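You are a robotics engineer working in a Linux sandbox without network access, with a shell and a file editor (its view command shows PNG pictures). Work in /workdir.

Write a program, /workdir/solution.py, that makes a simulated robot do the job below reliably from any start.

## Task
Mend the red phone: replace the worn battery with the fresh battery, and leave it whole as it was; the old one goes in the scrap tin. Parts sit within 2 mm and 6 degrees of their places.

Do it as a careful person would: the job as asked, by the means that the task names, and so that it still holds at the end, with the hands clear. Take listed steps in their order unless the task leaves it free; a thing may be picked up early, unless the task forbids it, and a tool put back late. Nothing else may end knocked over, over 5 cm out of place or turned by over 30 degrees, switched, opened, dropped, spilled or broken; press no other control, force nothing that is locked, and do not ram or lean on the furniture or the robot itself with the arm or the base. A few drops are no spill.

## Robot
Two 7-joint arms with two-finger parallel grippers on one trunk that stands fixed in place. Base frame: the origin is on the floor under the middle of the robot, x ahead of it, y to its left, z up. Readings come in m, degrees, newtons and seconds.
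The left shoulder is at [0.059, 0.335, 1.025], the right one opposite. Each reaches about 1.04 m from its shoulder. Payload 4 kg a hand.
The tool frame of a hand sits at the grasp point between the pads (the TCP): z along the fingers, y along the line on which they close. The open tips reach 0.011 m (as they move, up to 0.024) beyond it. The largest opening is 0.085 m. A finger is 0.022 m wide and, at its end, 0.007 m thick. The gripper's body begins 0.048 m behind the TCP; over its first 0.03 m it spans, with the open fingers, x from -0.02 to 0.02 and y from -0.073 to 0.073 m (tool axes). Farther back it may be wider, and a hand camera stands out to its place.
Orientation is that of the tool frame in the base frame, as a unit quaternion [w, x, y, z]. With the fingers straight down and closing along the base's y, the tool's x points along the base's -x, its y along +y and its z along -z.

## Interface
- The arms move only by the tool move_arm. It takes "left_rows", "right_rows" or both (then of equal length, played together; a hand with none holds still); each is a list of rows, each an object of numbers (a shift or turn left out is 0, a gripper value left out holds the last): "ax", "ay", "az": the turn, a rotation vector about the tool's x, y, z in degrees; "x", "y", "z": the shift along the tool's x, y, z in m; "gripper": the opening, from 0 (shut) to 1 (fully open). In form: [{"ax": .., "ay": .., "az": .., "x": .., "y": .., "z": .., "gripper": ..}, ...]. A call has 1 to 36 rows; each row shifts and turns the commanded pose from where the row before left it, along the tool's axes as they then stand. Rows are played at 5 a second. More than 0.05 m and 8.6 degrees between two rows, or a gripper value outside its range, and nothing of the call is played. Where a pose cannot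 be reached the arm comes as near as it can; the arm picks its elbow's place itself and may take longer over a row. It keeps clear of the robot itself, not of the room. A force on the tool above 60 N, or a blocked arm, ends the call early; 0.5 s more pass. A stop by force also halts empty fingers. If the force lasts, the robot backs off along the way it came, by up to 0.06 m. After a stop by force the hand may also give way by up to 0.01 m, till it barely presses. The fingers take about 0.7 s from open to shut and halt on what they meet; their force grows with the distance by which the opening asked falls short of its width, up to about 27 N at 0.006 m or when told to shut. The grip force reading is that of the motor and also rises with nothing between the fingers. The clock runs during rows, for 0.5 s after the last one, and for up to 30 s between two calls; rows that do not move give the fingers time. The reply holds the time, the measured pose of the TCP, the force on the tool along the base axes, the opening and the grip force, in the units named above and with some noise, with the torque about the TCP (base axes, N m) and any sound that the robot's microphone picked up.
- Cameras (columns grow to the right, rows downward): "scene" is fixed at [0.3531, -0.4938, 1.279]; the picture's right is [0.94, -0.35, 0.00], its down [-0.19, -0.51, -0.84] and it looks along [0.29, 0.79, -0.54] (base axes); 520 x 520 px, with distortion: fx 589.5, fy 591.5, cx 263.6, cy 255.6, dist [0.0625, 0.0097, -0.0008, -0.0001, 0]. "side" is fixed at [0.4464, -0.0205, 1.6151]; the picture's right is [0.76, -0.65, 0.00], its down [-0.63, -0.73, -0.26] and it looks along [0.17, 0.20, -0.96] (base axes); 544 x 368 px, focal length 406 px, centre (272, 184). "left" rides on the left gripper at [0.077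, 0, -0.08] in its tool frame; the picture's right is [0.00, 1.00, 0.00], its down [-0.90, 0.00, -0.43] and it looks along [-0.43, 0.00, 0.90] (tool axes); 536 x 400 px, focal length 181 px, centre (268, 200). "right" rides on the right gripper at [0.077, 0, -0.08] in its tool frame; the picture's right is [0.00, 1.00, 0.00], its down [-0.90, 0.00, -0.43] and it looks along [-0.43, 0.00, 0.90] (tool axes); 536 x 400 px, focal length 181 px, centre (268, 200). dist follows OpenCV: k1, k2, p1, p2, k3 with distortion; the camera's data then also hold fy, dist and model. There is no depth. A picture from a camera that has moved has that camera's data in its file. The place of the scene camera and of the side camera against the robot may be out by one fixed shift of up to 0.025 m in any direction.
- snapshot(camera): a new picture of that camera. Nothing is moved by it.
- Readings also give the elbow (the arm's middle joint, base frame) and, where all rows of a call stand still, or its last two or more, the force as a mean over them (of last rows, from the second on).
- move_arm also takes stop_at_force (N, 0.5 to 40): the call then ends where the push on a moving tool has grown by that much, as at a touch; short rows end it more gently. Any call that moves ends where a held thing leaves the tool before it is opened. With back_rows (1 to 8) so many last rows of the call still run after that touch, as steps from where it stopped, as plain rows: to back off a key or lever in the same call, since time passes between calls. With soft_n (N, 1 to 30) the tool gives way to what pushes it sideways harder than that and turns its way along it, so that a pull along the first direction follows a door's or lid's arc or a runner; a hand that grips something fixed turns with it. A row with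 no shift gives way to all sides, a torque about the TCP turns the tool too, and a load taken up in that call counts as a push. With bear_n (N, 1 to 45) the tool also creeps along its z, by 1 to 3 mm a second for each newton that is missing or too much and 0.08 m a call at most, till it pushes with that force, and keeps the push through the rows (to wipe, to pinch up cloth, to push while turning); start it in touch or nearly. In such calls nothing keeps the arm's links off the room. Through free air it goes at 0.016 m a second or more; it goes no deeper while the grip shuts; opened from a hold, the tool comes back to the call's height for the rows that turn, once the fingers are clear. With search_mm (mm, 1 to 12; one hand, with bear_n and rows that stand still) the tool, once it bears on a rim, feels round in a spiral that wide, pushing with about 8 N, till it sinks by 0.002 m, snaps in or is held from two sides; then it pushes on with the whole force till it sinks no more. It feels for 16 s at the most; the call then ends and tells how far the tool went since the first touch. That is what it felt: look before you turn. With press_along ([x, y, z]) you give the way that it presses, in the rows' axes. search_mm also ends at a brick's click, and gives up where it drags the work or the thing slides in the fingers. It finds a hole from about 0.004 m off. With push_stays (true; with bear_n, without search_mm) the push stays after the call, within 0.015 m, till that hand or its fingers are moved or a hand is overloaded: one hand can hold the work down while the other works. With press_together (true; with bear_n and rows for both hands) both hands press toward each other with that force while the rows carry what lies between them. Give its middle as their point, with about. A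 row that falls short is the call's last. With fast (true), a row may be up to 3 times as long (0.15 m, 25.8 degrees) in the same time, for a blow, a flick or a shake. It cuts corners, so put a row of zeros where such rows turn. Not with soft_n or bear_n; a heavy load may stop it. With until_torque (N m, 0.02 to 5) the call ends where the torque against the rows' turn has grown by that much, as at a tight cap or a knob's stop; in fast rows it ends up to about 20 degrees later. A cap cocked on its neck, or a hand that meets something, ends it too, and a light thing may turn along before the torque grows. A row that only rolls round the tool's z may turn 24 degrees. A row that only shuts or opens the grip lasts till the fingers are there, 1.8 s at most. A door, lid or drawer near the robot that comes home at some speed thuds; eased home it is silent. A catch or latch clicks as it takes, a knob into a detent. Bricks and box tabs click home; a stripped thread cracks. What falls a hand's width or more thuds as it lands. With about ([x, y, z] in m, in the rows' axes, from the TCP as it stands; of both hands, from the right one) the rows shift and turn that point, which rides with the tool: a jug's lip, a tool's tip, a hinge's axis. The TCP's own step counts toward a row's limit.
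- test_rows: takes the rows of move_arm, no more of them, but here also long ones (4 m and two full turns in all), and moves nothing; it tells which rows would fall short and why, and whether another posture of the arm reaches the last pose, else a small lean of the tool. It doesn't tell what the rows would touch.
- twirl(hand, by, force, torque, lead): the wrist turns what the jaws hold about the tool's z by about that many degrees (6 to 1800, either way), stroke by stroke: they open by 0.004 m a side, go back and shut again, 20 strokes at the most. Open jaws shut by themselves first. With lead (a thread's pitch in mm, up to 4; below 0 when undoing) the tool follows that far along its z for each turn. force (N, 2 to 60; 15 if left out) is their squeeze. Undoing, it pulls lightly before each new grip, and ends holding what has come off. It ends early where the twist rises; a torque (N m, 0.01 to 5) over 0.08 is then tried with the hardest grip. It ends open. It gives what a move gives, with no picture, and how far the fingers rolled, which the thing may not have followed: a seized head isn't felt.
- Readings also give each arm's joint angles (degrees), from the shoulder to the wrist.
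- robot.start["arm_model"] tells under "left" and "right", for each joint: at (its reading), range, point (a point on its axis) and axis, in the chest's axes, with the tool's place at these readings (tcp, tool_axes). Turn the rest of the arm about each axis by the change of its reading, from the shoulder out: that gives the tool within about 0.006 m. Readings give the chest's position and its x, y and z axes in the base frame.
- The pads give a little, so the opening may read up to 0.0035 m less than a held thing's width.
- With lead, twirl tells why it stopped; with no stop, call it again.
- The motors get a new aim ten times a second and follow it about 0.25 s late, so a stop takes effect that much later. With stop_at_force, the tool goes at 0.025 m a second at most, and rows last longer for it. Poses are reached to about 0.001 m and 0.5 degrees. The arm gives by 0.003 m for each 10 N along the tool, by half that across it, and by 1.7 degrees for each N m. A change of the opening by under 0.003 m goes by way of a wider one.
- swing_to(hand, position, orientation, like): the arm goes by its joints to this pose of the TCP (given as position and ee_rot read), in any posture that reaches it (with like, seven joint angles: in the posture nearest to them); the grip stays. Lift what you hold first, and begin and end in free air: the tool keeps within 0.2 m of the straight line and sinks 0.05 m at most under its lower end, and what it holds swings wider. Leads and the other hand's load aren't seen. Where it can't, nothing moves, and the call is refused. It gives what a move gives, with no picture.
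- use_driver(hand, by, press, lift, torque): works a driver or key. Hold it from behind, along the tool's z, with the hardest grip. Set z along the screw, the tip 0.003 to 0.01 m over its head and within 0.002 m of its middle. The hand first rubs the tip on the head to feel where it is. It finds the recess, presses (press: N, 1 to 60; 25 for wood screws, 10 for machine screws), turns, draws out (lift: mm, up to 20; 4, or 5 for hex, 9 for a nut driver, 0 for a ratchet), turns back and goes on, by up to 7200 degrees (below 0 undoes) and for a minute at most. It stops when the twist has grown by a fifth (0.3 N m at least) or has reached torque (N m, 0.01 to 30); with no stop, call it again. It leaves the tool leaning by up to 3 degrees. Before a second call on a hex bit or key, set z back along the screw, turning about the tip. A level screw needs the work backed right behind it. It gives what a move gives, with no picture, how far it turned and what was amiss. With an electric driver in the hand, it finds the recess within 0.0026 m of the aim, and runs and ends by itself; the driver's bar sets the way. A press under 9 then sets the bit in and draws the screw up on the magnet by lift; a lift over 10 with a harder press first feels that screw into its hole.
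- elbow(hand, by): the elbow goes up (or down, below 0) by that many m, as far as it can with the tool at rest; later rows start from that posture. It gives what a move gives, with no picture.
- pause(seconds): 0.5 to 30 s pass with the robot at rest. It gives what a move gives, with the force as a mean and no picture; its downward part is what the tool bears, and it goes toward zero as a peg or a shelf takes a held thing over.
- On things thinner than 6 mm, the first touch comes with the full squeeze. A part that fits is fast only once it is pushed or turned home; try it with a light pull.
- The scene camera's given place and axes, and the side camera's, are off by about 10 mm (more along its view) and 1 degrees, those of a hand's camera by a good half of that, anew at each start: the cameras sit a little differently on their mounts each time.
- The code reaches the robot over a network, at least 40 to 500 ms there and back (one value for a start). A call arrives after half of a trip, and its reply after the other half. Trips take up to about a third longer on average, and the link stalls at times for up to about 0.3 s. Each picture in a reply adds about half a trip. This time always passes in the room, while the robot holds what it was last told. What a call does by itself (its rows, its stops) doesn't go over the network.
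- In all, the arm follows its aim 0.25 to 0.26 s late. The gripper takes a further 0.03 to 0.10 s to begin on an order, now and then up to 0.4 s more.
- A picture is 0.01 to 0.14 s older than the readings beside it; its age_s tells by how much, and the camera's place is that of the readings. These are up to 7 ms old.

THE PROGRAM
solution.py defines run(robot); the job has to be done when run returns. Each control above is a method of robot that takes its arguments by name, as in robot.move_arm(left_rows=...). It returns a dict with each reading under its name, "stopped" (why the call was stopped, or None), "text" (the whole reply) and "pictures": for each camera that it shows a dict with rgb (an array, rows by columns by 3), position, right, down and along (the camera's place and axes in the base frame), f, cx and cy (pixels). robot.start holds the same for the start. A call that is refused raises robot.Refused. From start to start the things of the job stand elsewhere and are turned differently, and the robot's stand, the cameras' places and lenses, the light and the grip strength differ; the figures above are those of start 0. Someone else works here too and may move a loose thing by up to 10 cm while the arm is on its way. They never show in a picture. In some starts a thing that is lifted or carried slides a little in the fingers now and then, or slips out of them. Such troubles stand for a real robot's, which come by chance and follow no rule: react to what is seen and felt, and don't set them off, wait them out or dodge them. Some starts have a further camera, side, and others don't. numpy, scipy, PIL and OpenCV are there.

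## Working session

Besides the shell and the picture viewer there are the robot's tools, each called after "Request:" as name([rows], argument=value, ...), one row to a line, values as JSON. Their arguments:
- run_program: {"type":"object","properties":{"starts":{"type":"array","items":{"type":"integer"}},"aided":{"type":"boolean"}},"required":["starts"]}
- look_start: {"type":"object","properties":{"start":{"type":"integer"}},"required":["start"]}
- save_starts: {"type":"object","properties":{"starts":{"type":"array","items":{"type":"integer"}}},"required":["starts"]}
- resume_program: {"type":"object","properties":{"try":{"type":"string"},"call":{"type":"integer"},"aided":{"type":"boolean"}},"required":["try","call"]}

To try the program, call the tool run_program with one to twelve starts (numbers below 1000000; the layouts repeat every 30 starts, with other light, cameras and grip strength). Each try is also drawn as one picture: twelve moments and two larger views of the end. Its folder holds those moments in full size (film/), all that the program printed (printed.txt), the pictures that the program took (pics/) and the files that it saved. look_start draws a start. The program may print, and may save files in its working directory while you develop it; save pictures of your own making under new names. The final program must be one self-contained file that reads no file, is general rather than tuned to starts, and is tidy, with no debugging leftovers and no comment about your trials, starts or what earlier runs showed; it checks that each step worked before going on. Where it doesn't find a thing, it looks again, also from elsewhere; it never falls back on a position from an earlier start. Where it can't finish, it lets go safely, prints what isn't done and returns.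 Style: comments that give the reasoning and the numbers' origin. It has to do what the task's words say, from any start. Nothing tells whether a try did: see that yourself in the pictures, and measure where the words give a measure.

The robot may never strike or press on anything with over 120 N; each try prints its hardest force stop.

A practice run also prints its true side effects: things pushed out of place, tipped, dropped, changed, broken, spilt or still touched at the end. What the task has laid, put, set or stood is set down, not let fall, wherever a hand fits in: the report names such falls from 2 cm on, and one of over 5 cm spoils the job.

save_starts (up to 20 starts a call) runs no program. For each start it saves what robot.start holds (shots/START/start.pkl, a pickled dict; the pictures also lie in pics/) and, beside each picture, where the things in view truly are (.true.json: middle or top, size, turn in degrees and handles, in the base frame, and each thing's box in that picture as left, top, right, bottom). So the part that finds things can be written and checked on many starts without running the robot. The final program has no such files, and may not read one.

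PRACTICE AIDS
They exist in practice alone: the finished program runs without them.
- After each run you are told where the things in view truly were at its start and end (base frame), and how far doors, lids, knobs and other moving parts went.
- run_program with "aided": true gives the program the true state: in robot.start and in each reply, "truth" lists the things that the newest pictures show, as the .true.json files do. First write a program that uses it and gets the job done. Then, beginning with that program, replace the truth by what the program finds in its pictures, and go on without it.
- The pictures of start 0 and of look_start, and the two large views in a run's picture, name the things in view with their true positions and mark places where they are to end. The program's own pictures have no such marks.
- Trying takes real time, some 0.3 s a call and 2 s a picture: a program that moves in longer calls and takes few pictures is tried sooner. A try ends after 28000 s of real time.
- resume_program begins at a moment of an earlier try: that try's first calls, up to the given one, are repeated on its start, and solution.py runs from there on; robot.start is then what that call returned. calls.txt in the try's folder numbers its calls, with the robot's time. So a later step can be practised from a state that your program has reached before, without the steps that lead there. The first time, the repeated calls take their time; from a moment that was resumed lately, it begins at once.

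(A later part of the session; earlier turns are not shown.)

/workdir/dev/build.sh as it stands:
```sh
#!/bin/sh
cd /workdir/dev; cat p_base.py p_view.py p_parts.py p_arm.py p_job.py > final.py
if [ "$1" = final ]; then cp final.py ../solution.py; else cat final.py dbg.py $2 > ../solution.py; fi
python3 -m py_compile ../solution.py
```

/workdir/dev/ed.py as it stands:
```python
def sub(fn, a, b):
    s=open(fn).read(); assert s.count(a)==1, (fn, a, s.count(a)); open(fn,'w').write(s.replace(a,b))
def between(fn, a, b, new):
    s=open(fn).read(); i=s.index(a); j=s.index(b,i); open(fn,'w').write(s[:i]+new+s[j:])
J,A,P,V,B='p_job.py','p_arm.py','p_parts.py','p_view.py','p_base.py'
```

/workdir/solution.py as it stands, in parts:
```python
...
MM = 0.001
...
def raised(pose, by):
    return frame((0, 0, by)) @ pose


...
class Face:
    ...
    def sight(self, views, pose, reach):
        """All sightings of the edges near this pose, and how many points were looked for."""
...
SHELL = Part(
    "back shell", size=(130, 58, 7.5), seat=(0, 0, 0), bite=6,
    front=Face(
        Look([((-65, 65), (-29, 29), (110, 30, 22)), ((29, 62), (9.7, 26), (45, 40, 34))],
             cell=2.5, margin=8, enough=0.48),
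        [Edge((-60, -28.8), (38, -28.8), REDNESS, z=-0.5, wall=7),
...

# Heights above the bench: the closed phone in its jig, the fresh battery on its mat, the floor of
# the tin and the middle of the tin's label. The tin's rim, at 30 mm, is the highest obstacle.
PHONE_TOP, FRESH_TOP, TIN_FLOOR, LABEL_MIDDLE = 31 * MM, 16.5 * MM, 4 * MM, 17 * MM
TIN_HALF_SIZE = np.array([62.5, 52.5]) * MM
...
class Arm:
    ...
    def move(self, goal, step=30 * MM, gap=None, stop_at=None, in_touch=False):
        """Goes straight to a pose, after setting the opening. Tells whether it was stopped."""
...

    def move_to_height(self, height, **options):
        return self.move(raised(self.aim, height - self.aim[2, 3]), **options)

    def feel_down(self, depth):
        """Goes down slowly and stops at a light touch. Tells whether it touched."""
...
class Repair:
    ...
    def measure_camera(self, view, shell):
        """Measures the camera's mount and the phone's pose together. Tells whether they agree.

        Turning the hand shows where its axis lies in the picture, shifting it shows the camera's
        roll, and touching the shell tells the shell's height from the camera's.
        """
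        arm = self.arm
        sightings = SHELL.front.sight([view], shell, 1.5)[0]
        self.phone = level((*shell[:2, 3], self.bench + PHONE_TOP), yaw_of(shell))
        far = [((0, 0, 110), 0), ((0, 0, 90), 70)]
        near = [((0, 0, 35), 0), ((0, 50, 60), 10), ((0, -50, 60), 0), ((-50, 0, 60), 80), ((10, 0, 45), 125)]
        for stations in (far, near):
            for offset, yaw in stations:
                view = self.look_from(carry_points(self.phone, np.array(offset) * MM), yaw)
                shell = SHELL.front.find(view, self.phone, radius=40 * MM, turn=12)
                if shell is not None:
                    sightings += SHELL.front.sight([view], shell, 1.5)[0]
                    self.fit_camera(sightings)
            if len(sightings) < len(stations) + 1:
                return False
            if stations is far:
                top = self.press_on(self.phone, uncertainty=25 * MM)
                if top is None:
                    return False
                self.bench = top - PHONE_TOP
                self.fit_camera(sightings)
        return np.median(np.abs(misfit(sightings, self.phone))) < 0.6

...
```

```bash
cd /workdir/dev; python3 - <<'EOF'
from ed import *
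sub(A,'''    def move_to_height(self, height, **options):
        return self.move(raised(self.aim, height - self.aim[2, 3]), **options)

''','')
sub(P,'''# Heights above the bench: the closed phone in its jig, the fresh battery on its mat, the floor of
# the tin and the middle of the tin's label. The tin's rim, at 30 mm, is the highest obstacle.
PHONE_TOP, FRESH_TOP, TIN_FLOOR, LABEL_MIDDLE = 31 * MM, 16.5 * MM, 4 * MM, 17 * MM''','''# Heights above the bench: the closed phone in its jig, the floor of the tin and the middle of the
# tin's label. The tin's rim, at 30 mm, is the highest obstacle.
PHONE_TOP, TIN_FLOOR, LABEL_MIDDLE = 31 * MM, 4 * MM, 17 * MM''')
sub(J,'''        """
        arm = self.arm
        sightings = SHELL.front.sight([view], shell, 1.5)[0]''','''        """
        sightings = SHELL.front.sight([view], shell, 1.5)[0]''')
EOF
./build.sh final; wc -l ../solution.py; python3 -m pyflakes ../solution.py 2>&1 | head; sed -n 1,420p ../solution.py
```

```text
1247 ../solution.py
python3.13: No module named pyflakes
"""Mends the red phone: swaps its worn battery for the fresh one.

The leaflet's order is kept: back shell off, strap off, worn battery out and into the scrap tin,
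fresh battery in, strap on, shell on. Parts are pulled straight up and pressed on till they click.

The left arm does all the work, led by its own camera. That camera sits some millimetres off its
stated place, more than the parts' play, so it is first measured against the closed phone.
"""
from itertools import chain

import cv2
import numpy as np
from scipy.ndimage import gaussian_filter1d
from scipy.optimize import least_squares
from scipy.spatial.transform import Rotation

MM = 0.001


class Stuck(Exception):
    """The job cannot go on."""


class Mishap(Exception):
    """This go at a step went wrong, and the step can be begun again."""


# -------------------------------------------------------------------------------------------------
# Frames: 4 x 4 matrices in the base frame. A part's frame lies in the middle of its top face,
# with z up and x toward the end that belongs at the phone's top.
# -------------------------------------------------------------------------------------------------

inverse = np.linalg.inv


def frame(position=(0, 0, 0), turn=(0, 0, 0)):
    """The frame at a position, turned by a rotation vector in degrees."""
    result = np.eye(4)
    result[:3, :3] = Rotation.from_rotvec(turn, degrees=True).as_matrix()
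    result[:3, 3] = position
    return result


def level(position, yaw):
    return frame(position, (0, 0, yaw))


def spin(angle):
    return frame(turn=(0, 0, angle))


def raised(pose, by):
    return frame((0, 0, by)) @ pose


def carry_points(pose, points):
    return np.asarray(points) @ pose[:3, :3].T + pose[:3, 3]


def turn_of(pose):
    return Rotation.from_matrix(pose[:3, :3]).as_rotvec(degrees=True)


def yaw_of(pose):
    """From -90 to 270 degrees, the span over which the left wrist turns without unwinding."""
    return (np.degrees(np.arctan2(-pose[0, 1], pose[1, 1])) + 90) % 360 - 90


def tilt_of(pose):
    return np.degrees(np.arccos(min(1.0, abs(pose[2, 2]))))


def roll_of(pose):
    """The slope of the y axis."""
    return np.degrees(np.arcsin(min(1.0, abs(pose[2, 1]))))


def levelled(pose):
    return level(pose[:3, 3], yaw_of(pose))


def distance(a, b):
    """Between two frames, as seen from above."""
    return np.linalg.norm(a[:2, 3] - b[:2, 3])


def wrapped(angle, period=360):
    return (angle + period / 2) % period - period / 2


# -------------------------------------------------------------------------------------------------
# Seeing
# -------------------------------------------------------------------------------------------------

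def tip_reach(gap):
    """How far the tips stand beyond the TCP: they swing on 57.5 mm links, 11 mm open, 24 mm shut."""
    return 11 * MM - 44 * MM + np.sqrt((57.5 * MM) ** 2 - (37 * MM - (85 * MM - gap) / 2) ** 2)


class Camera:
    """Where the hand camera sits on the tool: as stated at first, later as measured."""

    def __init__(self, picture, tool):
        pose = frame(picture["position"])
        axes = np.array([picture["right"], picture["down"], picture["along"]]).T
        pose[:3, :3] = Rotation.from_matrix(axes).as_matrix()
        self.stated = self.mount = inverse(tool) @ pose


class View:
    """One picture of the hand camera, with the tool's pose and the opening at that moment."""

    def __init__(self, camera, picture, tool, gap):
        self.camera, self.tool, self.gap = camera, tool, gap
        self.rgb = np.asarray(picture["rgb"], np.float32)
        self.focal, self.centre = picture["f"], np.array([picture["cx"], picture["cy"]]) - 0.5

    @property
    def eye(self):
        return self.tool @ self.camera.mount

    def pixels(self, points):
        seen = carry_points(inverse(self.eye), points)
        return self.focal * seen[..., :2] / np.maximum(seen[..., 2:], 1e-3) + self.centre

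    def shows(self, points):
        """Which points lie within the picture and not behind the gripper."""
        at = self.pixels(points)
        free = np.all((at > 3) & (at < np.array(self.rgb.shape[1::-1]) - 4), axis=-1)
        eye, tips = self.camera.mount[:3, 3], tip_reach(self.gap)
        ray = carry_points(inverse(self.tool), points) - eye
        # Follow each ray through the slabs that the fingers (22 mm wide) and the body (40 mm) fill.
        for x in np.array([20, 11, 4, -4, -11]) * MM:
            share = (x - eye[0]) / np.minimum(ray[..., 0], -1e-9)
            y, z = np.abs(eye[1] + share * ray[..., 1]) - self.gap / 2, eye[2] + share * ray[..., 2]
            finger = (y > 1 * MM) & (y < 22 * MM) & (z < tips + 2 * MM) & (abs(x) < 12 * MM)
            linkage = (y > -6 * MM) & (y < 80 * MM - self.gap / 2) & (z < tips - 30 * MM)
            free &= ~((share < 1) & (finger | linkage | (z < -42 * MM)))
        return free

    @staticmethod
    def sample(image, at):
        at = np.asarray(at, np.float32)
        return cv2.remap(image, at[..., 0], at[..., 1], cv2.INTER_CUBIC, borderMode=cv2.BORDER_REPLICATE)

    def plan(self, pose, half_size, cell):
        """The picture laid onto a frame's x-y plane (rows along x), and which cells are seen."""
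        points = carry_points(pose, grid(half_size, cell))
        return self.sample(self.rgb, self.pixels(points)), self.shows(points)


def grid(half_size, cell):
    count = np.round(np.array(half_size) / cell).astype(int)
    x, y = np.meshgrid(*[np.arange(-n, n + 1) * cell for n in count], indexing="ij")
    return np.dstack([x, y, 0 * x])


def features(rgb):
    """Two hues and the brightness, as logarithms: a lamp's strength and tint only shift them."""
    r, g, b = np.moveaxis(np.log(np.maximum(rgb, 0) + 12), -1, 0)
    return np.dstack([r - g, (r + g) / 2 - b, (r + g + b) / 5]).astype(np.float32)


class Look:
    """How a flat thing looks from above: rectangles (x range, y range, colour) painted in turn.

    Lengths are in mm. The first rectangle is the outline. The search takes in a margin of grey round
    it, or leaves out its rim. `enough` is a likeness that the thing reaches and others don't. The
    picture lies `depth` under the thing's frame. A plain thing is known by its outline alone: its
    likeness takes in the margin, where no difference of colour counts for more than `cap`.
    """

    GREY = (90, 84, 72)

    def __init__(self, patches, cell, margin=0, enough=0.6, depth=0, cap=None):
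        self.patches, self.cell, self.margin, self.enough = patches, cell * MM, margin * MM, enough
        self.depth, self.cap, self.rim = depth * MM, cap, self.margin if cap else -self.cell
        self.half_size = np.array([patches[0][0][1], patches[0][1][1]]) * MM

    def contrast(self, rgb, seen):
        """A picture's features, from their median. What isn't seen counts as that."""
        image = features(rgb)
        image = (image - np.median(image[seen], axis=0)) * seen[..., None]
        return np.clip(image * np.float32([1, 1, 0.5]), -self.cap, self.cap) if self.cap else image

    def painted(self, margin):
        points = grid(self.half_size + margin, self.cell) / MM
        image = np.full(points.shape, self.GREY, np.float32)
        for xs, ys, colour in self.patches:
            low, high = np.transpose([xs, ys])
            inside = np.minimum(points[..., :2] - low, high - points[..., :2]) * MM / self.cell
            image += np.clip(inside + 0.5, 0, 1).prod(axis=-1, keepdims=True) * (colour - image)
        return self.contrast(cv2.GaussianBlur(image, (0, 0), 0.6), np.ones(image.shape[:2], bool))

    def likeness(self, view, pose):
        """The correlation of the picture with the thing's face at this pose."""
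        rgb, seen = view.plan(pose @ frame((0, 0, -self.depth)), self.half_size + self.rim, self.cell)
        if seen.mean() < 0.7:
            return 0.0
        # Gloss and shade change slowly over a face, so each cell is taken against those near it.
        weight = np.dstack([seen] * 3).astype(np.float32)
        near = cv2.GaussianBlur(weight, (0, 0), 15 * MM / self.cell) + 1e-6
        a, b = ((image - cv2.GaussianBlur(image * weight, (0, 0), 15 * MM / self.cell) / near)[seen]
                for image in (self.contrast(rgb, seen), self.painted(self.rim)))
        return np.sum(a * b) / np.sqrt(np.sum(a * a) * np.sum(b * b) + 1e-9)

    def candidates(self, view, centre, radius, attitudes, count=3):
        """The poses level with a centre and round it that match best, each with its correlation."""
        template = self.painted(self.margin)
        span = radius + np.hypot(*(self.half_size + self.margin))
        rgb, seen = view.plan(frame(centre), (span, span), self.cell)
        if seen.sum() < template[..., 0].size / 2:
            return []
        plan = self.contrast(rgb, seen)
        # Faint grain keeps the correlation from rising on a blank surface.
        plan += np.random.default_rng(0).normal(0, 0.02, plan.shape).astype(np.float32)
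        middle, steps, ray = (len(plan) - 1) / 2, int(radius / self.cell), centre - view.eye[:3, 3]
        size = np.array(template.shape[1::-1]) + 2 * steps
        best, which = np.full((2, 2 * steps + 1, 2 * steps + 1), -1.0)
        for index, attitude in enumerate(attitudes):
            # The thing's face, cast along the line of sight onto the plan, in (column, row) order.
            cast = (attitude[:2, :2] - np.outer(ray[:2] / ray[2], attitude[2, :2]))[::-1, ::-1]
            if np.linalg.det(cast) < 0.4:
                continue
            warp = np.c_[cast, middle - cast @ (size - 1) / 2]
            upright = cv2.warpAffine(plan, warp, size.tolist(), flags=cv2.INTER_LINEAR | cv2.WARP_INVERSE_MAP)
            score = cv2.matchTemplate(upright, template, cv2.TM_CCOEFF_NORMED)
            score = cv2.warpAffine(score, np.c_[cast, steps - cast @ (steps, steps)], score.shape)
            which[score > best] = index
            best = np.maximum(best, score)
        found = []
        for _ in range(count):
            row, column = np.unravel_index(np.argmax(best), best.shape)
            offset = np.array([row - steps, column - steps, 0]) * self.cell
            pose = frame(centre + offset) @ attitudes[int(which[row, column])] @ frame((0, 0, self.depth))
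            found.append((best[row, column], pose))
            cv2.circle(best, (int(column), int(row)), int(12 * MM / self.cell), -1, -1)
        return found


class Edge:
    """A straight edge on a part, from a to b (mm), with the side higher in `colour` on its left.

    `wall` is the height of a face of the same colour under it: where that face is in view, the
    outline is the face's foot. A `line` is a thin dark stripe instead of a step.
    """

    def __init__(self, a, b, colour, z=0.0, wall=0.0, line=False):
        a, b = np.array([*a, z]) * MM, np.array([*b, z]) * MM
        length = np.linalg.norm(b - a)
        count = int(length / (1.5 * MM))
        self.points = a + np.outer((np.arange(count) + 0.5) / count, b - a)
        self.along = (b - a) / length
        self.outward = np.cross(self.along, [0, 0, 1])
        self.colour, self.wall, self.line = np.array(colour, np.float32), wall * MM, line

    def measure(self, view, pose, reach):
        """Looks `reach` pixels to both sides of the edge.

        Gives the edge's points that were found, their pixels, the normals there, and how many
        points were looked for.
        """
        points = self.points
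        if (carry_points(inverse(pose), view.eye[:3, 3]) - points[0]) @ self.outward > 0:
            points = points - [0, 0, self.wall]
        points = points[view.shows(carry_points(pose, points))]
        if not len(points):
            return points, np.zeros((0, 2)), np.zeros((0, 2)), 0
        at = view.pixels(carry_points(pose, points))
        tangent = view.pixels(carry_points(pose, points + self.along * MM)) - at
        tangent /= np.linalg.norm(tangent, axis=1, keepdims=True)
        normal = tangent[:, ::-1] * [-1, 1]
        steps = np.arange(-reach - 3, reach + 3.01, 0.25)
        across = at[:, None] + steps[:, None] * normal[:, None]
        profile = np.mean([view.sample(view.rgb, across + side * tangent[:, None])
                           for side in (-0.8, 0, 0.8)], axis=0) @ self.colour
        if self.line:
            response = gaussian_filter1d(profile, 3, order=2, mode="nearest") * 4 ** 2
        else:
            response = -gaussian_filter1d(profile, 2.5, order=1, mode="nearest") * 4
        inner = np.flatnonzero(np.abs(steps) <= reach)
        peak = inner[np.argmax(response[:, inner], axis=1)]
        before, top, after = (response[np.arange(len(peak)), peak + k] for k in (-1, 0, 1))
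        # A peak must stand above the grain (grey levels a pixel), and is refined by a parabola.
        good = (top > before) & (top >= after) & (top > max(2.5, 0.35 * np.median(top)))
        offset = steps[peak] + 0.125 * (before - after) / np.minimum(before - 2 * top + after, -1e-6)
        return points[good], (at + offset[:, None] * normal)[good], normal[good], len(points)


def rectangle(x, y, colour, walls=(0, 0)):
    """The four edges of a rectangle (mm) that is higher in `colour`, without its blurred corners."""
    (x0, x1), (y0, y1), corner = x, y, 1.5
    sides = [((x0 + corner, y0), (x1 - corner, y0)), ((x1, y0 + corner), (x1, y1 - corner)),
             ((x1 - corner, y1), (x0 + corner, y1)), ((x0, y1 - corner), (x0, y0 + corner))]
    return [Edge(*side, colour, wall=wall) for side, wall in zip(sides, 2 * walls)]


def misfit(sightings, pose):
    """Pixels between a part's edges at this pose and where they were seen."""
    return np.concatenate([np.sum((view.pixels(carry_points(pose, points)) - at) * normal, axis=1)
                           for view, points, at, normal in sightings])


def crossing(views, points):
    """The point nearest to the lines of sight from these views through these points."""
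    eyes = [view.eye[:3, 3] for view in views]
    rays = [(point - eye) / np.linalg.norm(point - eye) for point, eye in zip(points, eyes)]
    across = [np.eye(3) - np.outer(ray, ray) for ray in rays]
    return np.linalg.solve(sum(across), sum(a @ eye for a, eye in zip(across, eyes)))


def softened(error, scale):
    """Errors beyond the scale count less: they belong to other things' edges."""
    return error / (1 + (error / scale) ** 2) ** 0.375


class Face:
    """One side of a part: its look finds it and its edges measure it. It repeats after `period` degrees."""

    def __init__(self, look, edges, period=360):
        self.look, self.edges, self.period = look, edges, period

    def sight(self, views, pose, reach):
        """All sightings of the edges near this pose, and how many points were looked for."""
        sightings, sought = [], 0
        for view in views:
            points, at, normal, counts = zip(*(edge.measure(view, pose, reach) for edge in self.edges))
            sightings.append((view, np.concatenate(points), np.concatenate(at), np.concatenate(normal)))
            sought += sum(counts)
        return sightings, sought

    def fit(self, views, guess, spread=(10, 10, 10, 5, 5, 10)):
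        """The pose near a guess at which the edges fit the views, or None.

        `spread` is how far the guess may be out along and about its own axes (mm, degrees).
        """
        def moved(by):
            return guess @ frame(by[:3] * MM, by[3:])

        change = np.zeros(6)
        for reach in (6, 4, 3, 2, 1.5):
            sightings, sought = self.sight(views, moved(change), reach)
            if sum(len(points) for _, points, _, _ in sightings) < 30:
                return None
            change = least_squares(
                lambda by: np.r_[softened(misfit(sightings, moved(by)), reach / 3), by / spread],
                change, method="lm", xtol=1e-4, ftol=1e-4).x
        # Half is enough, as a background of the part's own colour hides some of its edges.
        matched = np.sum(np.abs(misfit(sightings, moved(change))) < 0.7)
        return moved(change) if matched > sought / 2 else None

    def agree(self, a, b, shift, turn):
        """Whether two poses differ by less than a shift and a turn, as seen from above."""
        return distance(a, b) < shift and abs(wrapped(yaw_of(a) - yaw_of(b), self.period)) < turn

    def triangulate(self, views, poses):
        """One pose from those found in several views, or None. A single view hardly tells a tilt."""
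        (x, y), first = self.look.half_size, yaw_of(poses[0])
        corners = np.array([(a, b, 0) for a in (-x, x) for b in (-y, y)])
        alike = [pose @ spin(self.period * round((first - yaw_of(pose)) / self.period)) for pose in poses]
        points = np.array([crossing(views, seen) for seen in zip(*(carry_points(pose, corners) for pose in alike))])
        turn = Rotation.align_vectors(points - points.mean(axis=0), corners)[0]
        pose = self.fit(views, frame(points.mean(axis=0), turn.as_rotvec(degrees=True)))
        if pose is None or np.mean([self.look.likeness(view, pose) for view in views]) < self.look.enough:
            return None
        return pose

    def confirm(self, view, candidates):
        """Fits the edges at each candidate. Gives the pose most like the part, or None."""
        best, most = None, self.look.enough
        for _, guess in candidates:
            pose = self.fit([view], guess)
            likeness = 0 if pose is None else self.look.likeness(view, pose)
            if likeness > most:
                best, most = pose, likeness
        return best

    def find(self, view, near, radius, turn):
        """The part's pose within a radius and a turn of `near`, or None.

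        A face turned half round still matches fairly well, so both ways are tried.
        """
        attitudes = [frame(turn=turn_of(near)) @ spin(way + angle)
                     for way in range(0, self.period, 180) for angle in range(-turn, turn + 1, 6)]
        return self.confirm(view, self.look.candidates(view, near[:3, 3], radius, attitudes))

    def find_anyhow(self, view, centre, radius, bench):
        """The pose of a part that may lie on the bench, lie on other things or lean on them."""
        flat = [spin(angle) for angle in range(0, self.period, 6)]
        leaning = [spin(way) @ frame(turn=(tilt, 0, 0)) @ spin(angle)
                   for tilt in (22, 42) for way in range(0, 360, 45) for angle in range(0, self.period, 10)]
        for attitudes, heights in ((flat, (5, 18, 32)), (leaning, (18,))):
            centres = [np.array([*centre[:2], bench + height * MM]) for height in heights]
            pose = self.confirm(view, chain(*(self.look.candidates(view, at, radius, attitudes) for at in centres)))
            if pose is not None and -3 * MM < pose[2, 3] - bench < 50 * MM:
                return pose
        return None


# -------------------------------------------------------------------------------------------------
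# The things of the job. Sizes and prints are in mm, as measured on the parts.
# -------------------------------------------------------------------------------------------------

class Part:
    """A part of the phone.

    `seat` is the place of its top face from that of the shell when the phone is whole. `bite` is
    how far down its sides the fingertips go. A part that can land face down has a `back`.
    """

    def __init__(self, name, size, seat, bite, front, back=None):
        self.name, self.front, self.back = name, front, back
        self.length, self.width, self.thickness = np.array(size) * MM
        self.seat, self.bite = frame(np.array(seat) * MM), bite * MM

    @property
    def half_size(self):
        return np.array([self.length, self.width]) / 2

    def grips(self, pose, face):
```

```bash
sed -n 420,820p /workdir/solution.py
```

```text
    def grips(self, pose, face):
        """The ways to hold it, the best first: a frame on it with y as the closing line, and the span."""
        grips = []
        for share in (0, 0.2, -0.2, 0.35, -0.35):
            grips.append((frame((share * self.length, 0, 0)), self.width))
            # The shell is too long to span, and the strap's plate too thin when it lies low.
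            if self.length < 70 * MM and not face.look.depth:
                grips.append((spin(90) @ frame((share * self.width, 0, 0)), self.length))
        # The hand must roll as the closing line slopes, and beyond 36 degrees its body nears the bench.
        return [(where, span) for least, most in ((0, 15), (15, 36))
                for where, span in grips if least <= roll_of(pose @ where) < most]

    def corners(self, pose, margin):
        x, y = self.length / 2 + margin, self.width / 2 + margin
        return carry_points(pose, [(a, b, c) for a in (-x, x) for b in (-y, y) for c in (0, -self.thickness)])

    def settled(self, pose):
        """A measured pose, made level where its tilt is within the scatter (2 degrees, or 2 mm)."""
        flat = tilt_of(pose) < 2.5 or np.ptp(self.corners(pose, 0)[::2, 2]) < 2 * MM
        return levelled(pose) if flat else pose


def battery(name, wrapper, wrapper_colour, label, label_colour, marks=()):
    """Both batteries carry a label, a bar code and, at their top end, a dark strip with contacts."""
    outline = (-30, 30), (-22.5, 22.5), wrapper
    patches = [outline, ((-27, 21.3), (-19.1, 19.1), label), ((23.7, 29), (-21, 21), (38, 33, 28)),
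               ((23.7, 28.5), (-19, -3), (110, 80, 40)), ((-25.3, -17.2), (-2.2, 16.8), (150, 140, 125)), *marks]
    return Part(name, size=(60, 45, 4.5), seat=(-7, 0, -2.7), bite=4.2,
                front=Face(Look(patches, cell=1.5, enough=0.69), rectangle(*patches[1][:2], label_colour)),
                back=Face(Look([outline], cell=2, margin=6, enough=0.75, cap=0.5),
                          rectangle(*outline[:2], wrapper_colour, walls=(4.5, 4.5)), period=180))


WORN = battery("worn battery", wrapper=(150, 112, 25), wrapper_colour=(1, 0.5, -2), label=(145, 125, 90),
               label_colour=(0, 0, 1), marks=[((-13, 3), (-16, 0), (95, 72, 40))])
FRESH = battery("fresh battery", wrapper=(40, 65, 105), wrapper_colour=(-1, 0, 1), label=(112, 132, 146),
                label_colour=(1, 0.5, 0))

# The strap is a thin beige plate with two dark ribs, on a leg at each end. Its ends lie in the
# fingers' shade, which takes 0.2 mm off. The ribs' short ends count fourfold: they are always sharp.
PLATE = (-9, 9), (-26.5, 26.5), (135, 115, 89)
BEIGENESS = (1.5, 0, -1)
STRAP = Part(
    "strap", size=(18, 53, 5.5), seat=(-7, 0, -1.4), bite=4.8,
    front=Face(
        Look([PLATE] + [((x - 0.7, x + 0.7), (-19, 19), (65, 52, 38)) for x in (-4, 4)], cell=1, margin=-2),
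        rectangle((-9, 9), (-26.3, 26.3), BEIGENESS, walls=(5.5, 0.8))
        + [Edge((x, -17), (x, 17), (1, 1, 0), line=True) for x in (-4, 4)]
        + [Edge((x - 0.8 * end, 19 * end), (x + 0.8 * end, 19 * end), (1, 1, 0))
           for x in (-4, 4) for end in (-1, 1)] * 4, period=180),
    back=Face(
        Look([PLATE] + [((-9, 9), (y - 2, y + 2), (95, 80, 62)) for y in (-22.5, 22.5)],
             cell=1.2, margin=3.6, enough=0.55, depth=4.7, cap=0.08),
        [Edge((9 * side, -20 * side), (9 * side, 20 * side), BEIGENESS, z=-4.7, wall=0.8) for side in (-1, 1)]
        + rectangle(*PLATE[:2], BEIGENESS, walls=(5.5, 0))[::2] * 2, period=180))

# The shell is red with a black camera island. The phone's body is as wide, so the tips stay 1.5 mm
# above it. Beside the jig's orange clamp the sides are left out and the end needs another colour.
REDNESS = np.array([1, -1.1, 0])
SHELL = Part(
    "back shell", size=(130, 58, 7.5), seat=(0, 0, 0), bite=6,
    front=Face(
        Look([((-65, 65), (-29, 29), (110, 30, 22)), ((29, 62), (9.7, 26), (45, 40, 34))],
             cell=2.5, margin=8, enough=0.48),
        [Edge((-60, -28.8), (38, -28.8), REDNESS, z=-0.5, wall=7),
         Edge((38, 28.8), (-60, 28.8), REDNESS, z=-0.5, wall=7),
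         Edge((-64.7, 24), (-64.7, -24), REDNESS, z=-0.5, wall=7),
         Edge((64.8, -24), (64.8, 6), (1, -2.5, 1), z=-0.5, wall=7),
         Edge((29.3, 23), (29.3, 13), -REDNESS, z=1, wall=1),
         Edge((33, 9.7), (58, 9.7), -REDNESS, z=1, wall=1)]))

# Heights above the bench: the closed phone in its jig, the floor of the tin and the middle of the
# tin's label. The tin's rim, at 30 mm, is the highest obstacle.
PHONE_TOP, TIN_FLOOR, LABEL_MIDDLE = 31 * MM, 4 * MM, 17 * MM
TIN_HALF_SIZE = np.array([62.5, 52.5]) * MM


def find_tin(view, centre, radius, bench):
    """The tin's pose on its floor, or None. Bare metal hardly shows, so it goes by the label.

    That is yellow, 84 x 21 mm, and upright on the wall toward the robot.
    """
    centre = np.array([*centre[:2], bench + LABEL_MIDDLE])
    ray = centre - view.eye[:3, 3]
    half_depth = np.clip(10.5 * np.hypot(*ray[:2]) / -ray[2], 4, 12)
    look = Look([((-half_depth, half_depth), (-42, 42), (135, 105, 25))], cell=2, margin=8)
    for score, label in look.candidates(view, centre, radius, [spin(angle) for angle in range(-90, 90, 4)], count=1):
        # A label that is partly hidden would match in the wrong place.
        if score > 0.6 and view.plan(label, (half_depth * MM, 46 * MM), look.cell)[1].mean() > 0.95:
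            if (label[:3, 3] - view.eye[:3, 3]) @ label[:3, 0] < 0:
                label = label @ level((0, 0, 0), 180)
            return label @ frame((TIN_HALF_SIZE[0], 0, TIN_FLOOR - LABEL_MIDDLE))
    return None


class FreeBench:
    """A map of the bare bench round the phone, for laying a part aside.

    The part's own `corners` are given: what lies under or behind it is taken from an earlier map.
    """

    HALF_SIZE, CELL = (0.24, 0.24), 2 * MM

    def __init__(self, views, origin, corners, earlier):
        self.origin, self.points = origin, grid(self.HALF_SIZE, self.CELL)
        plain, taken = np.zeros((2, *self.points.shape[:2]), bool)
        for view in views:
            rgb, seen = view.plan(origin, self.HALF_SIZE, self.CELL)
            seen &= ~self.behind(view, corners)
            look = cv2.GaussianBlur(features(rgb), (0, 0), 1)
            # Most of what lies beside and before the jig is bench; its shading changes slowly.
            usual = np.median(look[seen & (np.abs(self.points[..., 0] + 0.06) < 0.12)], axis=0)
            slope = np.linalg.norm(np.gradient(look, axis=(0, 1)), axis=(0, 3))
            bare = np.all(np.abs(look - usual) < (0.1, 0.15, 0.45), axis=-1) & (slope < 0.05)
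            plain |= seen & bare
            taken |= seen & ~bare
        if earlier is not None:
            plain |= earlier.bare
        self.bare = cv2.medianBlur(np.uint8(plain & ~taken), 3) > 0
        self.free = self.bare.copy()

    def cells(self, points):
        """The (column, row) of the map under each point."""
        return (carry_points(inverse(self.origin), points)[..., :2] + self.HALF_SIZE)[..., ::-1] / self.CELL

    def behind(self, view, corners):
        """The cells that a box hides in a view, or shades from above."""
        rays = corners - view.eye[:3, 3]
        cast = corners + rays * (self.origin[2, 3] - corners[:, 2:]) / rays[:, 2:]
        outline = cv2.convexHull(np.int32(self.cells(np.r_[corners, cast]).round()))
        return cv2.fillConvexPoly(np.zeros(self.points.shape[:2], np.uint8), outline, 1) > 0

    def under(self, pose, half_size):
        inside = carry_points(inverse(levelled(pose)) @ self.origin, self.points)[..., :2]
        return np.all(np.abs(inside) < half_size, axis=-1)

    def way_out(self, part, pose):
        """The shift of 25 mm that brings the most bare bench under and beside a part."""
        outline = carry_points(pose, grid(part.half_size, self.CELL))
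        room = cv2.GaussianBlur(np.float32(self.free), (0, 0), 10 * MM / self.CELL)
        shifts = [25 * MM * spin(angle)[:3, 0] for angle in range(0, 360, 15)]
        return max(shifts, key=lambda shift: View.sample(room, self.cells(outline + shift)).mean())

    def spot(self, part, yaws):
        """The resting pose nearest the phone with room for the part and the open fingers, or None."""
        room = cv2.distanceTransform(np.uint8(np.pad(self.free, 1)), cv2.DIST_L2, 5)[1:-1, 1:-1] * self.CELL
        x, y = np.abs(grid((0.08, 0.08), self.CELL)[..., :2]).transpose(2, 0, 1)
        half_length, half_width, finger = *part.half_size, 11 * MM
        footprint = np.uint8(((x < half_length) & (y < half_width)) | ((x < finger) & (y < half_width + finger)))
        # Behind the phone leans the leaflet, and far to the left the elbow would near the door.
        allowed = (self.points[..., 0] < 35 * MM) & (np.abs(self.points[..., 1]) < 0.15)
        best = None
        for yaw in yaws:
            clearance = cv2.erode(room, footprint.T.copy() if yaw else footprint, borderValue=0)
            worth = np.minimum(clearance, 12 * MM) - 0.05 * np.linalg.norm(self.points, axis=-1)
            worth[~allowed | (clearance == 0)] = -np.inf
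            cell = np.unravel_index(np.argmax(worth), worth.shape)
            if np.isfinite(worth[cell]) and (best is None or worth[cell] > best[0]):
                best = worth[cell], self.origin @ level(self.points[cell] + [0, 0, part.thickness], yaw)


# -------------------------------------------------------------------------------------------------
# Moving
# -------------------------------------------------------------------------------------------------

OPEN = 85 * MM
LEFT_SHOULDER = np.array([0.059, 0.335, 1.025])
# From the arm model: the wrist lies 0.31 m behind the TCP, and the straight arm spans 0.734 m.
WRIST, ARM_SPAN = (0, 0, -0.3095), 0.72


def pointing_down(position, yaw=0.0, pitch=0.0):
    """A tool pose with the fingers down; a pitch tips them forward, away from the camera."""
    return level(position, yaw) @ frame(turn=(0, 180 - pitch, 0))


def least_yaw(position):
    """The yaw of the left tool at which its last joint (175 degrees) runs out at this place."""
    ahead, left = np.asarray(position)[:2] - LEFT_SHOULDER[:2]
    return 5 + np.degrees(np.arctan2(left, ahead))


def least_pitch(*poses, wanted=0):
    """The pitch about the closing line, as near as can be to the one wanted, with all these poses in reach."""
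    def stretch(pitch):
        wrists = [carry_points(pose @ frame(turn=(0, -pitch, 0)), WRIST) for pose in poses]
        return max(ARM_SPAN, *np.linalg.norm(wrists - LEFT_SHOULDER, axis=1))

    return min(sorted(range(-30, 31), key=lambda pitch: abs(pitch - wanted)), key=stretch)


def rows_between(start, goal, step):
    """The rows for a straight move, with at most 8 degrees of turn in each."""
    shift, spin = goal[:3, 3] - start[:3, 3], yaw_of(goal) - yaw_of(start)
    tip = turn_of(goal @ inverse(level((0, 0, 0), spin) @ start))
    count = int(max(np.linalg.norm(shift) / step, (abs(spin) + np.linalg.norm(tip)) / 8)) + 1
    rows, before = [], start
    for share in np.arange(1, count + 1) / count:
        pose = frame(turn=tip * share) @ level((0, 0, 0), spin * share) @ start
        pose[:3, 3] = start[:3, 3] + shift * share
        change, before = inverse(before) @ pose, pose
        rows.append(dict(zip(("x", "y", "z", "ax", "ay", "az"), map(float, [*change[:3, 3], *turn_of(change)]))))
    return rows


class Arm:
    """One arm. Rows are steps from the commanded pose, which isn't told, so `aim` keeps track of it."""

    # The arm follows 0.25 s late; after these rows it is at rest, and the force is read as a mean.
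    REST = [{"x": 0.0}] * 3

    def __init__(self, robot, hand):
        self.robot, self.hand = robot, hand
        self.latched = False
        self.read(robot.start)
        self.aim = self.pose
        self.camera = Camera(robot.start["pictures"][hand], self.pose)

    def listen(self, reply):
        """A part snaps as it goes home and pops as it comes loose; the last of these sounds tells."""
        for line in reply["text"].splitlines():
            if line.startswith("heard") and ("snap" in line or "pop" in line):
                self.latched = line.rfind("snap") > line.rfind("pop")

    def read(self, reply):
        w, x, y, z = reply[f"{self.hand}_ee_rot"]
        turn = Rotation.from_quat([x, y, z, w]).as_rotvec(degrees=True)
        self.pose = frame(reply[f"{self.hand}_position"], turn)
        self.gap, self.elbow = reply[f"{self.hand}_finger_gap"], reply[f"{self.hand}_elbow"]
        self.push = reply[f"{self.hand}_ft_force"][2]
        self.listen(reply)

    @property
    def tip_height(self):
        """Of the lowest corner of the fingertips, which are 22 mm wide and 7 mm thick."""
        x, y = 11 * MM, self.gap / 2 + 7 * MM
        return carry_points(self.pose, [(a, b, tip_reach(self.gap)) for a in (-x, x) for b in (-y, y)])[:, 2].min()

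    def play(self, rows, **options):
        """Tells whether the rows were stopped."""
        for first in range(0, len(rows), 36):
            reply = self.robot.move_arm(**{f"{self.hand}_rows": rows[first:first + 36]}, **options)
            self.read(reply)
            if reply["stopped"]:
                return True
        return False

    def move(self, goal, step=30 * MM, gap=None, stop_at=None, in_touch=False):
        """Goes straight to a pose, after setting the opening. Tells whether it was stopped."""
        rows = [] if gap is None else [{"gripper": gap / OPEN}]
        options = {} if stop_at is None else {"stop_at_force": stop_at}
        stopped = self.play(rows + rows_between(self.aim, goal, step) + self.REST, **options)
        error = inverse(goal) @ self.pose
        if stopped or np.linalg.norm(error[:3, 3]) > 5 * MM:
            self.aim = self.pose
        elif in_touch:
            self.aim = goal
        else:
            # Each move ends about 0.5 mm off by chance, so one reading is only partly believed.
            self.aim = goal @ frame(0.35 * error[:3, 3], 0.35 * turn_of(error))
        return stopped

    def feel_down(self, depth):
        """Goes down slowly and stops at a light touch. Tells whether it touched."""
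        return self.move(raised(self.aim, -depth), step=1.5 * MM, stop_at=3)

    def press(self):
        """Pushes 1.5 mm deeper, which the arm's give turns into about 4 N more."""
        self.move(raised(self.aim, -1.5 * MM), step=0.5 * MM, in_touch=True)

    def draw(self, shift):
        """Moves sideways, slowly, and keeps a light push on what lies under the fingertips."""
        self.play(rows_between(self.aim, frame(shift) @ self.aim, 2 * MM), bear_n=3)
        self.aim = self.pose

    def set_gap(self, *gaps):
        self.play([{"gripper": float(gap / OPEN)} for gap in gaps] + self.REST)

    def swing(self, goal, like):
        x, y, z, w = Rotation.from_matrix(goal[:3, :3]).as_quat().tolist()
        self.read(self.robot.swing_to(hand=self.hand, position=goal[:3, 3].tolist(),
                                      orientation=[w, x, y, z], like=like))
        self.aim = self.pose

    def keep_elbow_up(self):
        """At full stretch the left elbow can roll outward, where the door is. This raises it again."""
        if self.elbow[1] > max(LEFT_SHOULDER[1], self.pose[1, 3]) + 30 * MM:
            self.read(self.robot.elbow(hand=self.hand, by=0.1))
            self.aim = self.pose

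    def look(self):
        reply = self.robot.snapshot(camera=self.hand)
        self.listen(reply)
        return View(self.camera, reply["pictures"][self.hand], self.pose, self.gap)


# -------------------------------------------------------------------------------------------------
# The job
# -------------------------------------------------------------------------------------------------

# A work bench's usual height. It only guides the first search; the true height is then felt.
USUAL_BENCH = 0.74
# Parts travel with their underside this far above the bench, 10 mm over the tin's rim. Should one
# slip, it falls too short a way to come to harm or to turn over.
TRAVEL_HEIGHT = 40 * MM
# The fingers open this much wider than a part, and are told to shut this much narrower. That gives
# the full squeeze, yet keeps them from snapping shut on a part that slips and flipping it.
FINGER_PLAY, SQUEEZE = 8 * MM, 8 * MM
# Two fingertips this far apart press on any of the parts without tipping it.
PRESSING_GAP = 20 * MM
# The parts' catches let go at under 10 N; a much harder pull means that something is caught.
CAUGHT = 20
TRIES = 10


class Repair:
    """The state of the work: where things were last seen, and what the left hand holds."""

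    def __init__(self, robot):
        self.robot, self.arm = robot, Arm(robot, "left")
        self.bench = USUAL_BENCH
        self.phone = self.tin = self.first_map = None
        self.last_seen, self.face = {}, {part: part.front for part in (SHELL, STRAP, WORN, FRESH)}
        self.held = self.in_hand = self.span = self.gripped_at = None

    # ---- Getting ready ----

    def get_ready(self):
        # The left arm reaches across the middle, so the right one waits before its own shoulder.
        Arm(self.robot, "right").move(pointing_down((0.40, -0.33, 1.05)))
        # With the elbow straight up the arm keeps clear of the door on its left.
        self.arm.swing(pointing_down((0.54, 0.22, 0.98)), like=[14, 35, 0, 75, 0, 70, 165])
        for x, y in ((0.56, 0.13), (0.56, -0.02), (0.54, 0.26), (0.64, 0.13)):
            self.arm.move(pointing_down((x, y, self.bench + 0.24), max(0, least_yaw((x, y))), 20), gap=OPEN)
            view = self.arm.look()
            shell = SHELL.front.find(view, frame((x + 0.12, y, self.bench + PHONE_TOP)), radius=0.25, turn=90)
            if shell is not None and self.measure_camera(view, shell):
                break
        else:
            raise Stuck("the red phone is not to be seen")
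        self.last_seen = {part: self.phone @ part.seat for part in (SHELL, STRAP, WORN)}

    def measure_camera(self, view, shell):
        """Measures the camera's mount and the phone's pose together. Tells whether they agree.

        Turning the hand shows where its axis lies in the picture, shifting it shows the camera's
        roll, and touching the shell tells the shell's height from the camera's.
        """
        sightings = SHELL.front.sight([view], shell, 1.5)[0]
        self.phone = level((*shell[:2, 3], self.bench + PHONE_TOP), yaw_of(shell))
        far = [((0, 0, 110), 0), ((0, 0, 90), 70)]
        near = [((0, 0, 35), 0), ((0, 50, 60), 10), ((0, -50, 60), 0), ((-50, 0, 60), 80), ((10, 0, 45), 125)]
        for stations in (far, near):
            for offset, yaw in stations:
                view = self.look_from(carry_points(self.phone, np.array(offset) * MM), yaw)
                shell = SHELL.front.find(view, self.phone, radius=40 * MM, turn=12)
                if shell is not None:
                    sightings += SHELL.front.sight([view], shell, 1.5)[0]
                    self.fit_camera(sightings)
            if len(sightings) < len(stations) + 1:
                return False
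            if stations is far:
                top = self.press_on(self.phone, uncertainty=25 * MM)
                if top is None:
                    return False
                self.bench = top - PHONE_TOP
                self.fit_camera(sightings)
        return np.median(np.abs(misfit(sightings, self.phone))) < 0.6

    def fit_camera(self, sightings):
        camera = self.arm.camera
        # The mount is good to about 7 mm (more along the view) and 1 degree.
        spread = np.array([7, 7, 12, 1, 1, 1])

        def cost(values):
            camera.mount = camera.stated @ frame(values[:3] * MM, values[3:6])
            self.phone = level((*values[6:8] * MM, self.bench + PHONE_TOP), values[8])
            return np.r_[softened(misfit(sightings, self.phone), 1.0) / 2, values[:6] / spread]

        error = inverse(camera.stated) @ camera.mount
        start = np.r_[error[:3, 3] / MM, turn_of(error), self.phone[:2, 3] / MM, yaw_of(self.phone)]
        cost(least_squares(cost, start, method="lm").x)

    # ---- Looking ----

    def look_from(self, position, yaw, pitch=0):
        """Takes the open hand to a place at a safe height, and looks."""
        yaw = max(yaw, least_yaw(position) - 12)
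        pitch += least_pitch(pointing_down(position, yaw, pitch))
        self.rise()
        self.arm.move(pointing_down(position, yaw, pitch), gap=OPEN)
        self.arm.keep_elbow_up()
        return self.arm.look()

    def look_over(self, pose, yaw):
        """Looks from 50 mm above a part, with the tips above the tin's rim."""
        return self.look_from((*pose[:2, 3], max(pose[2, 3] + 50 * MM, self.bench + 60 * MM)), yaw)

    def survey(self):
        """Views of the bench from before the jig, slanted so that the tin's label shows."""
```

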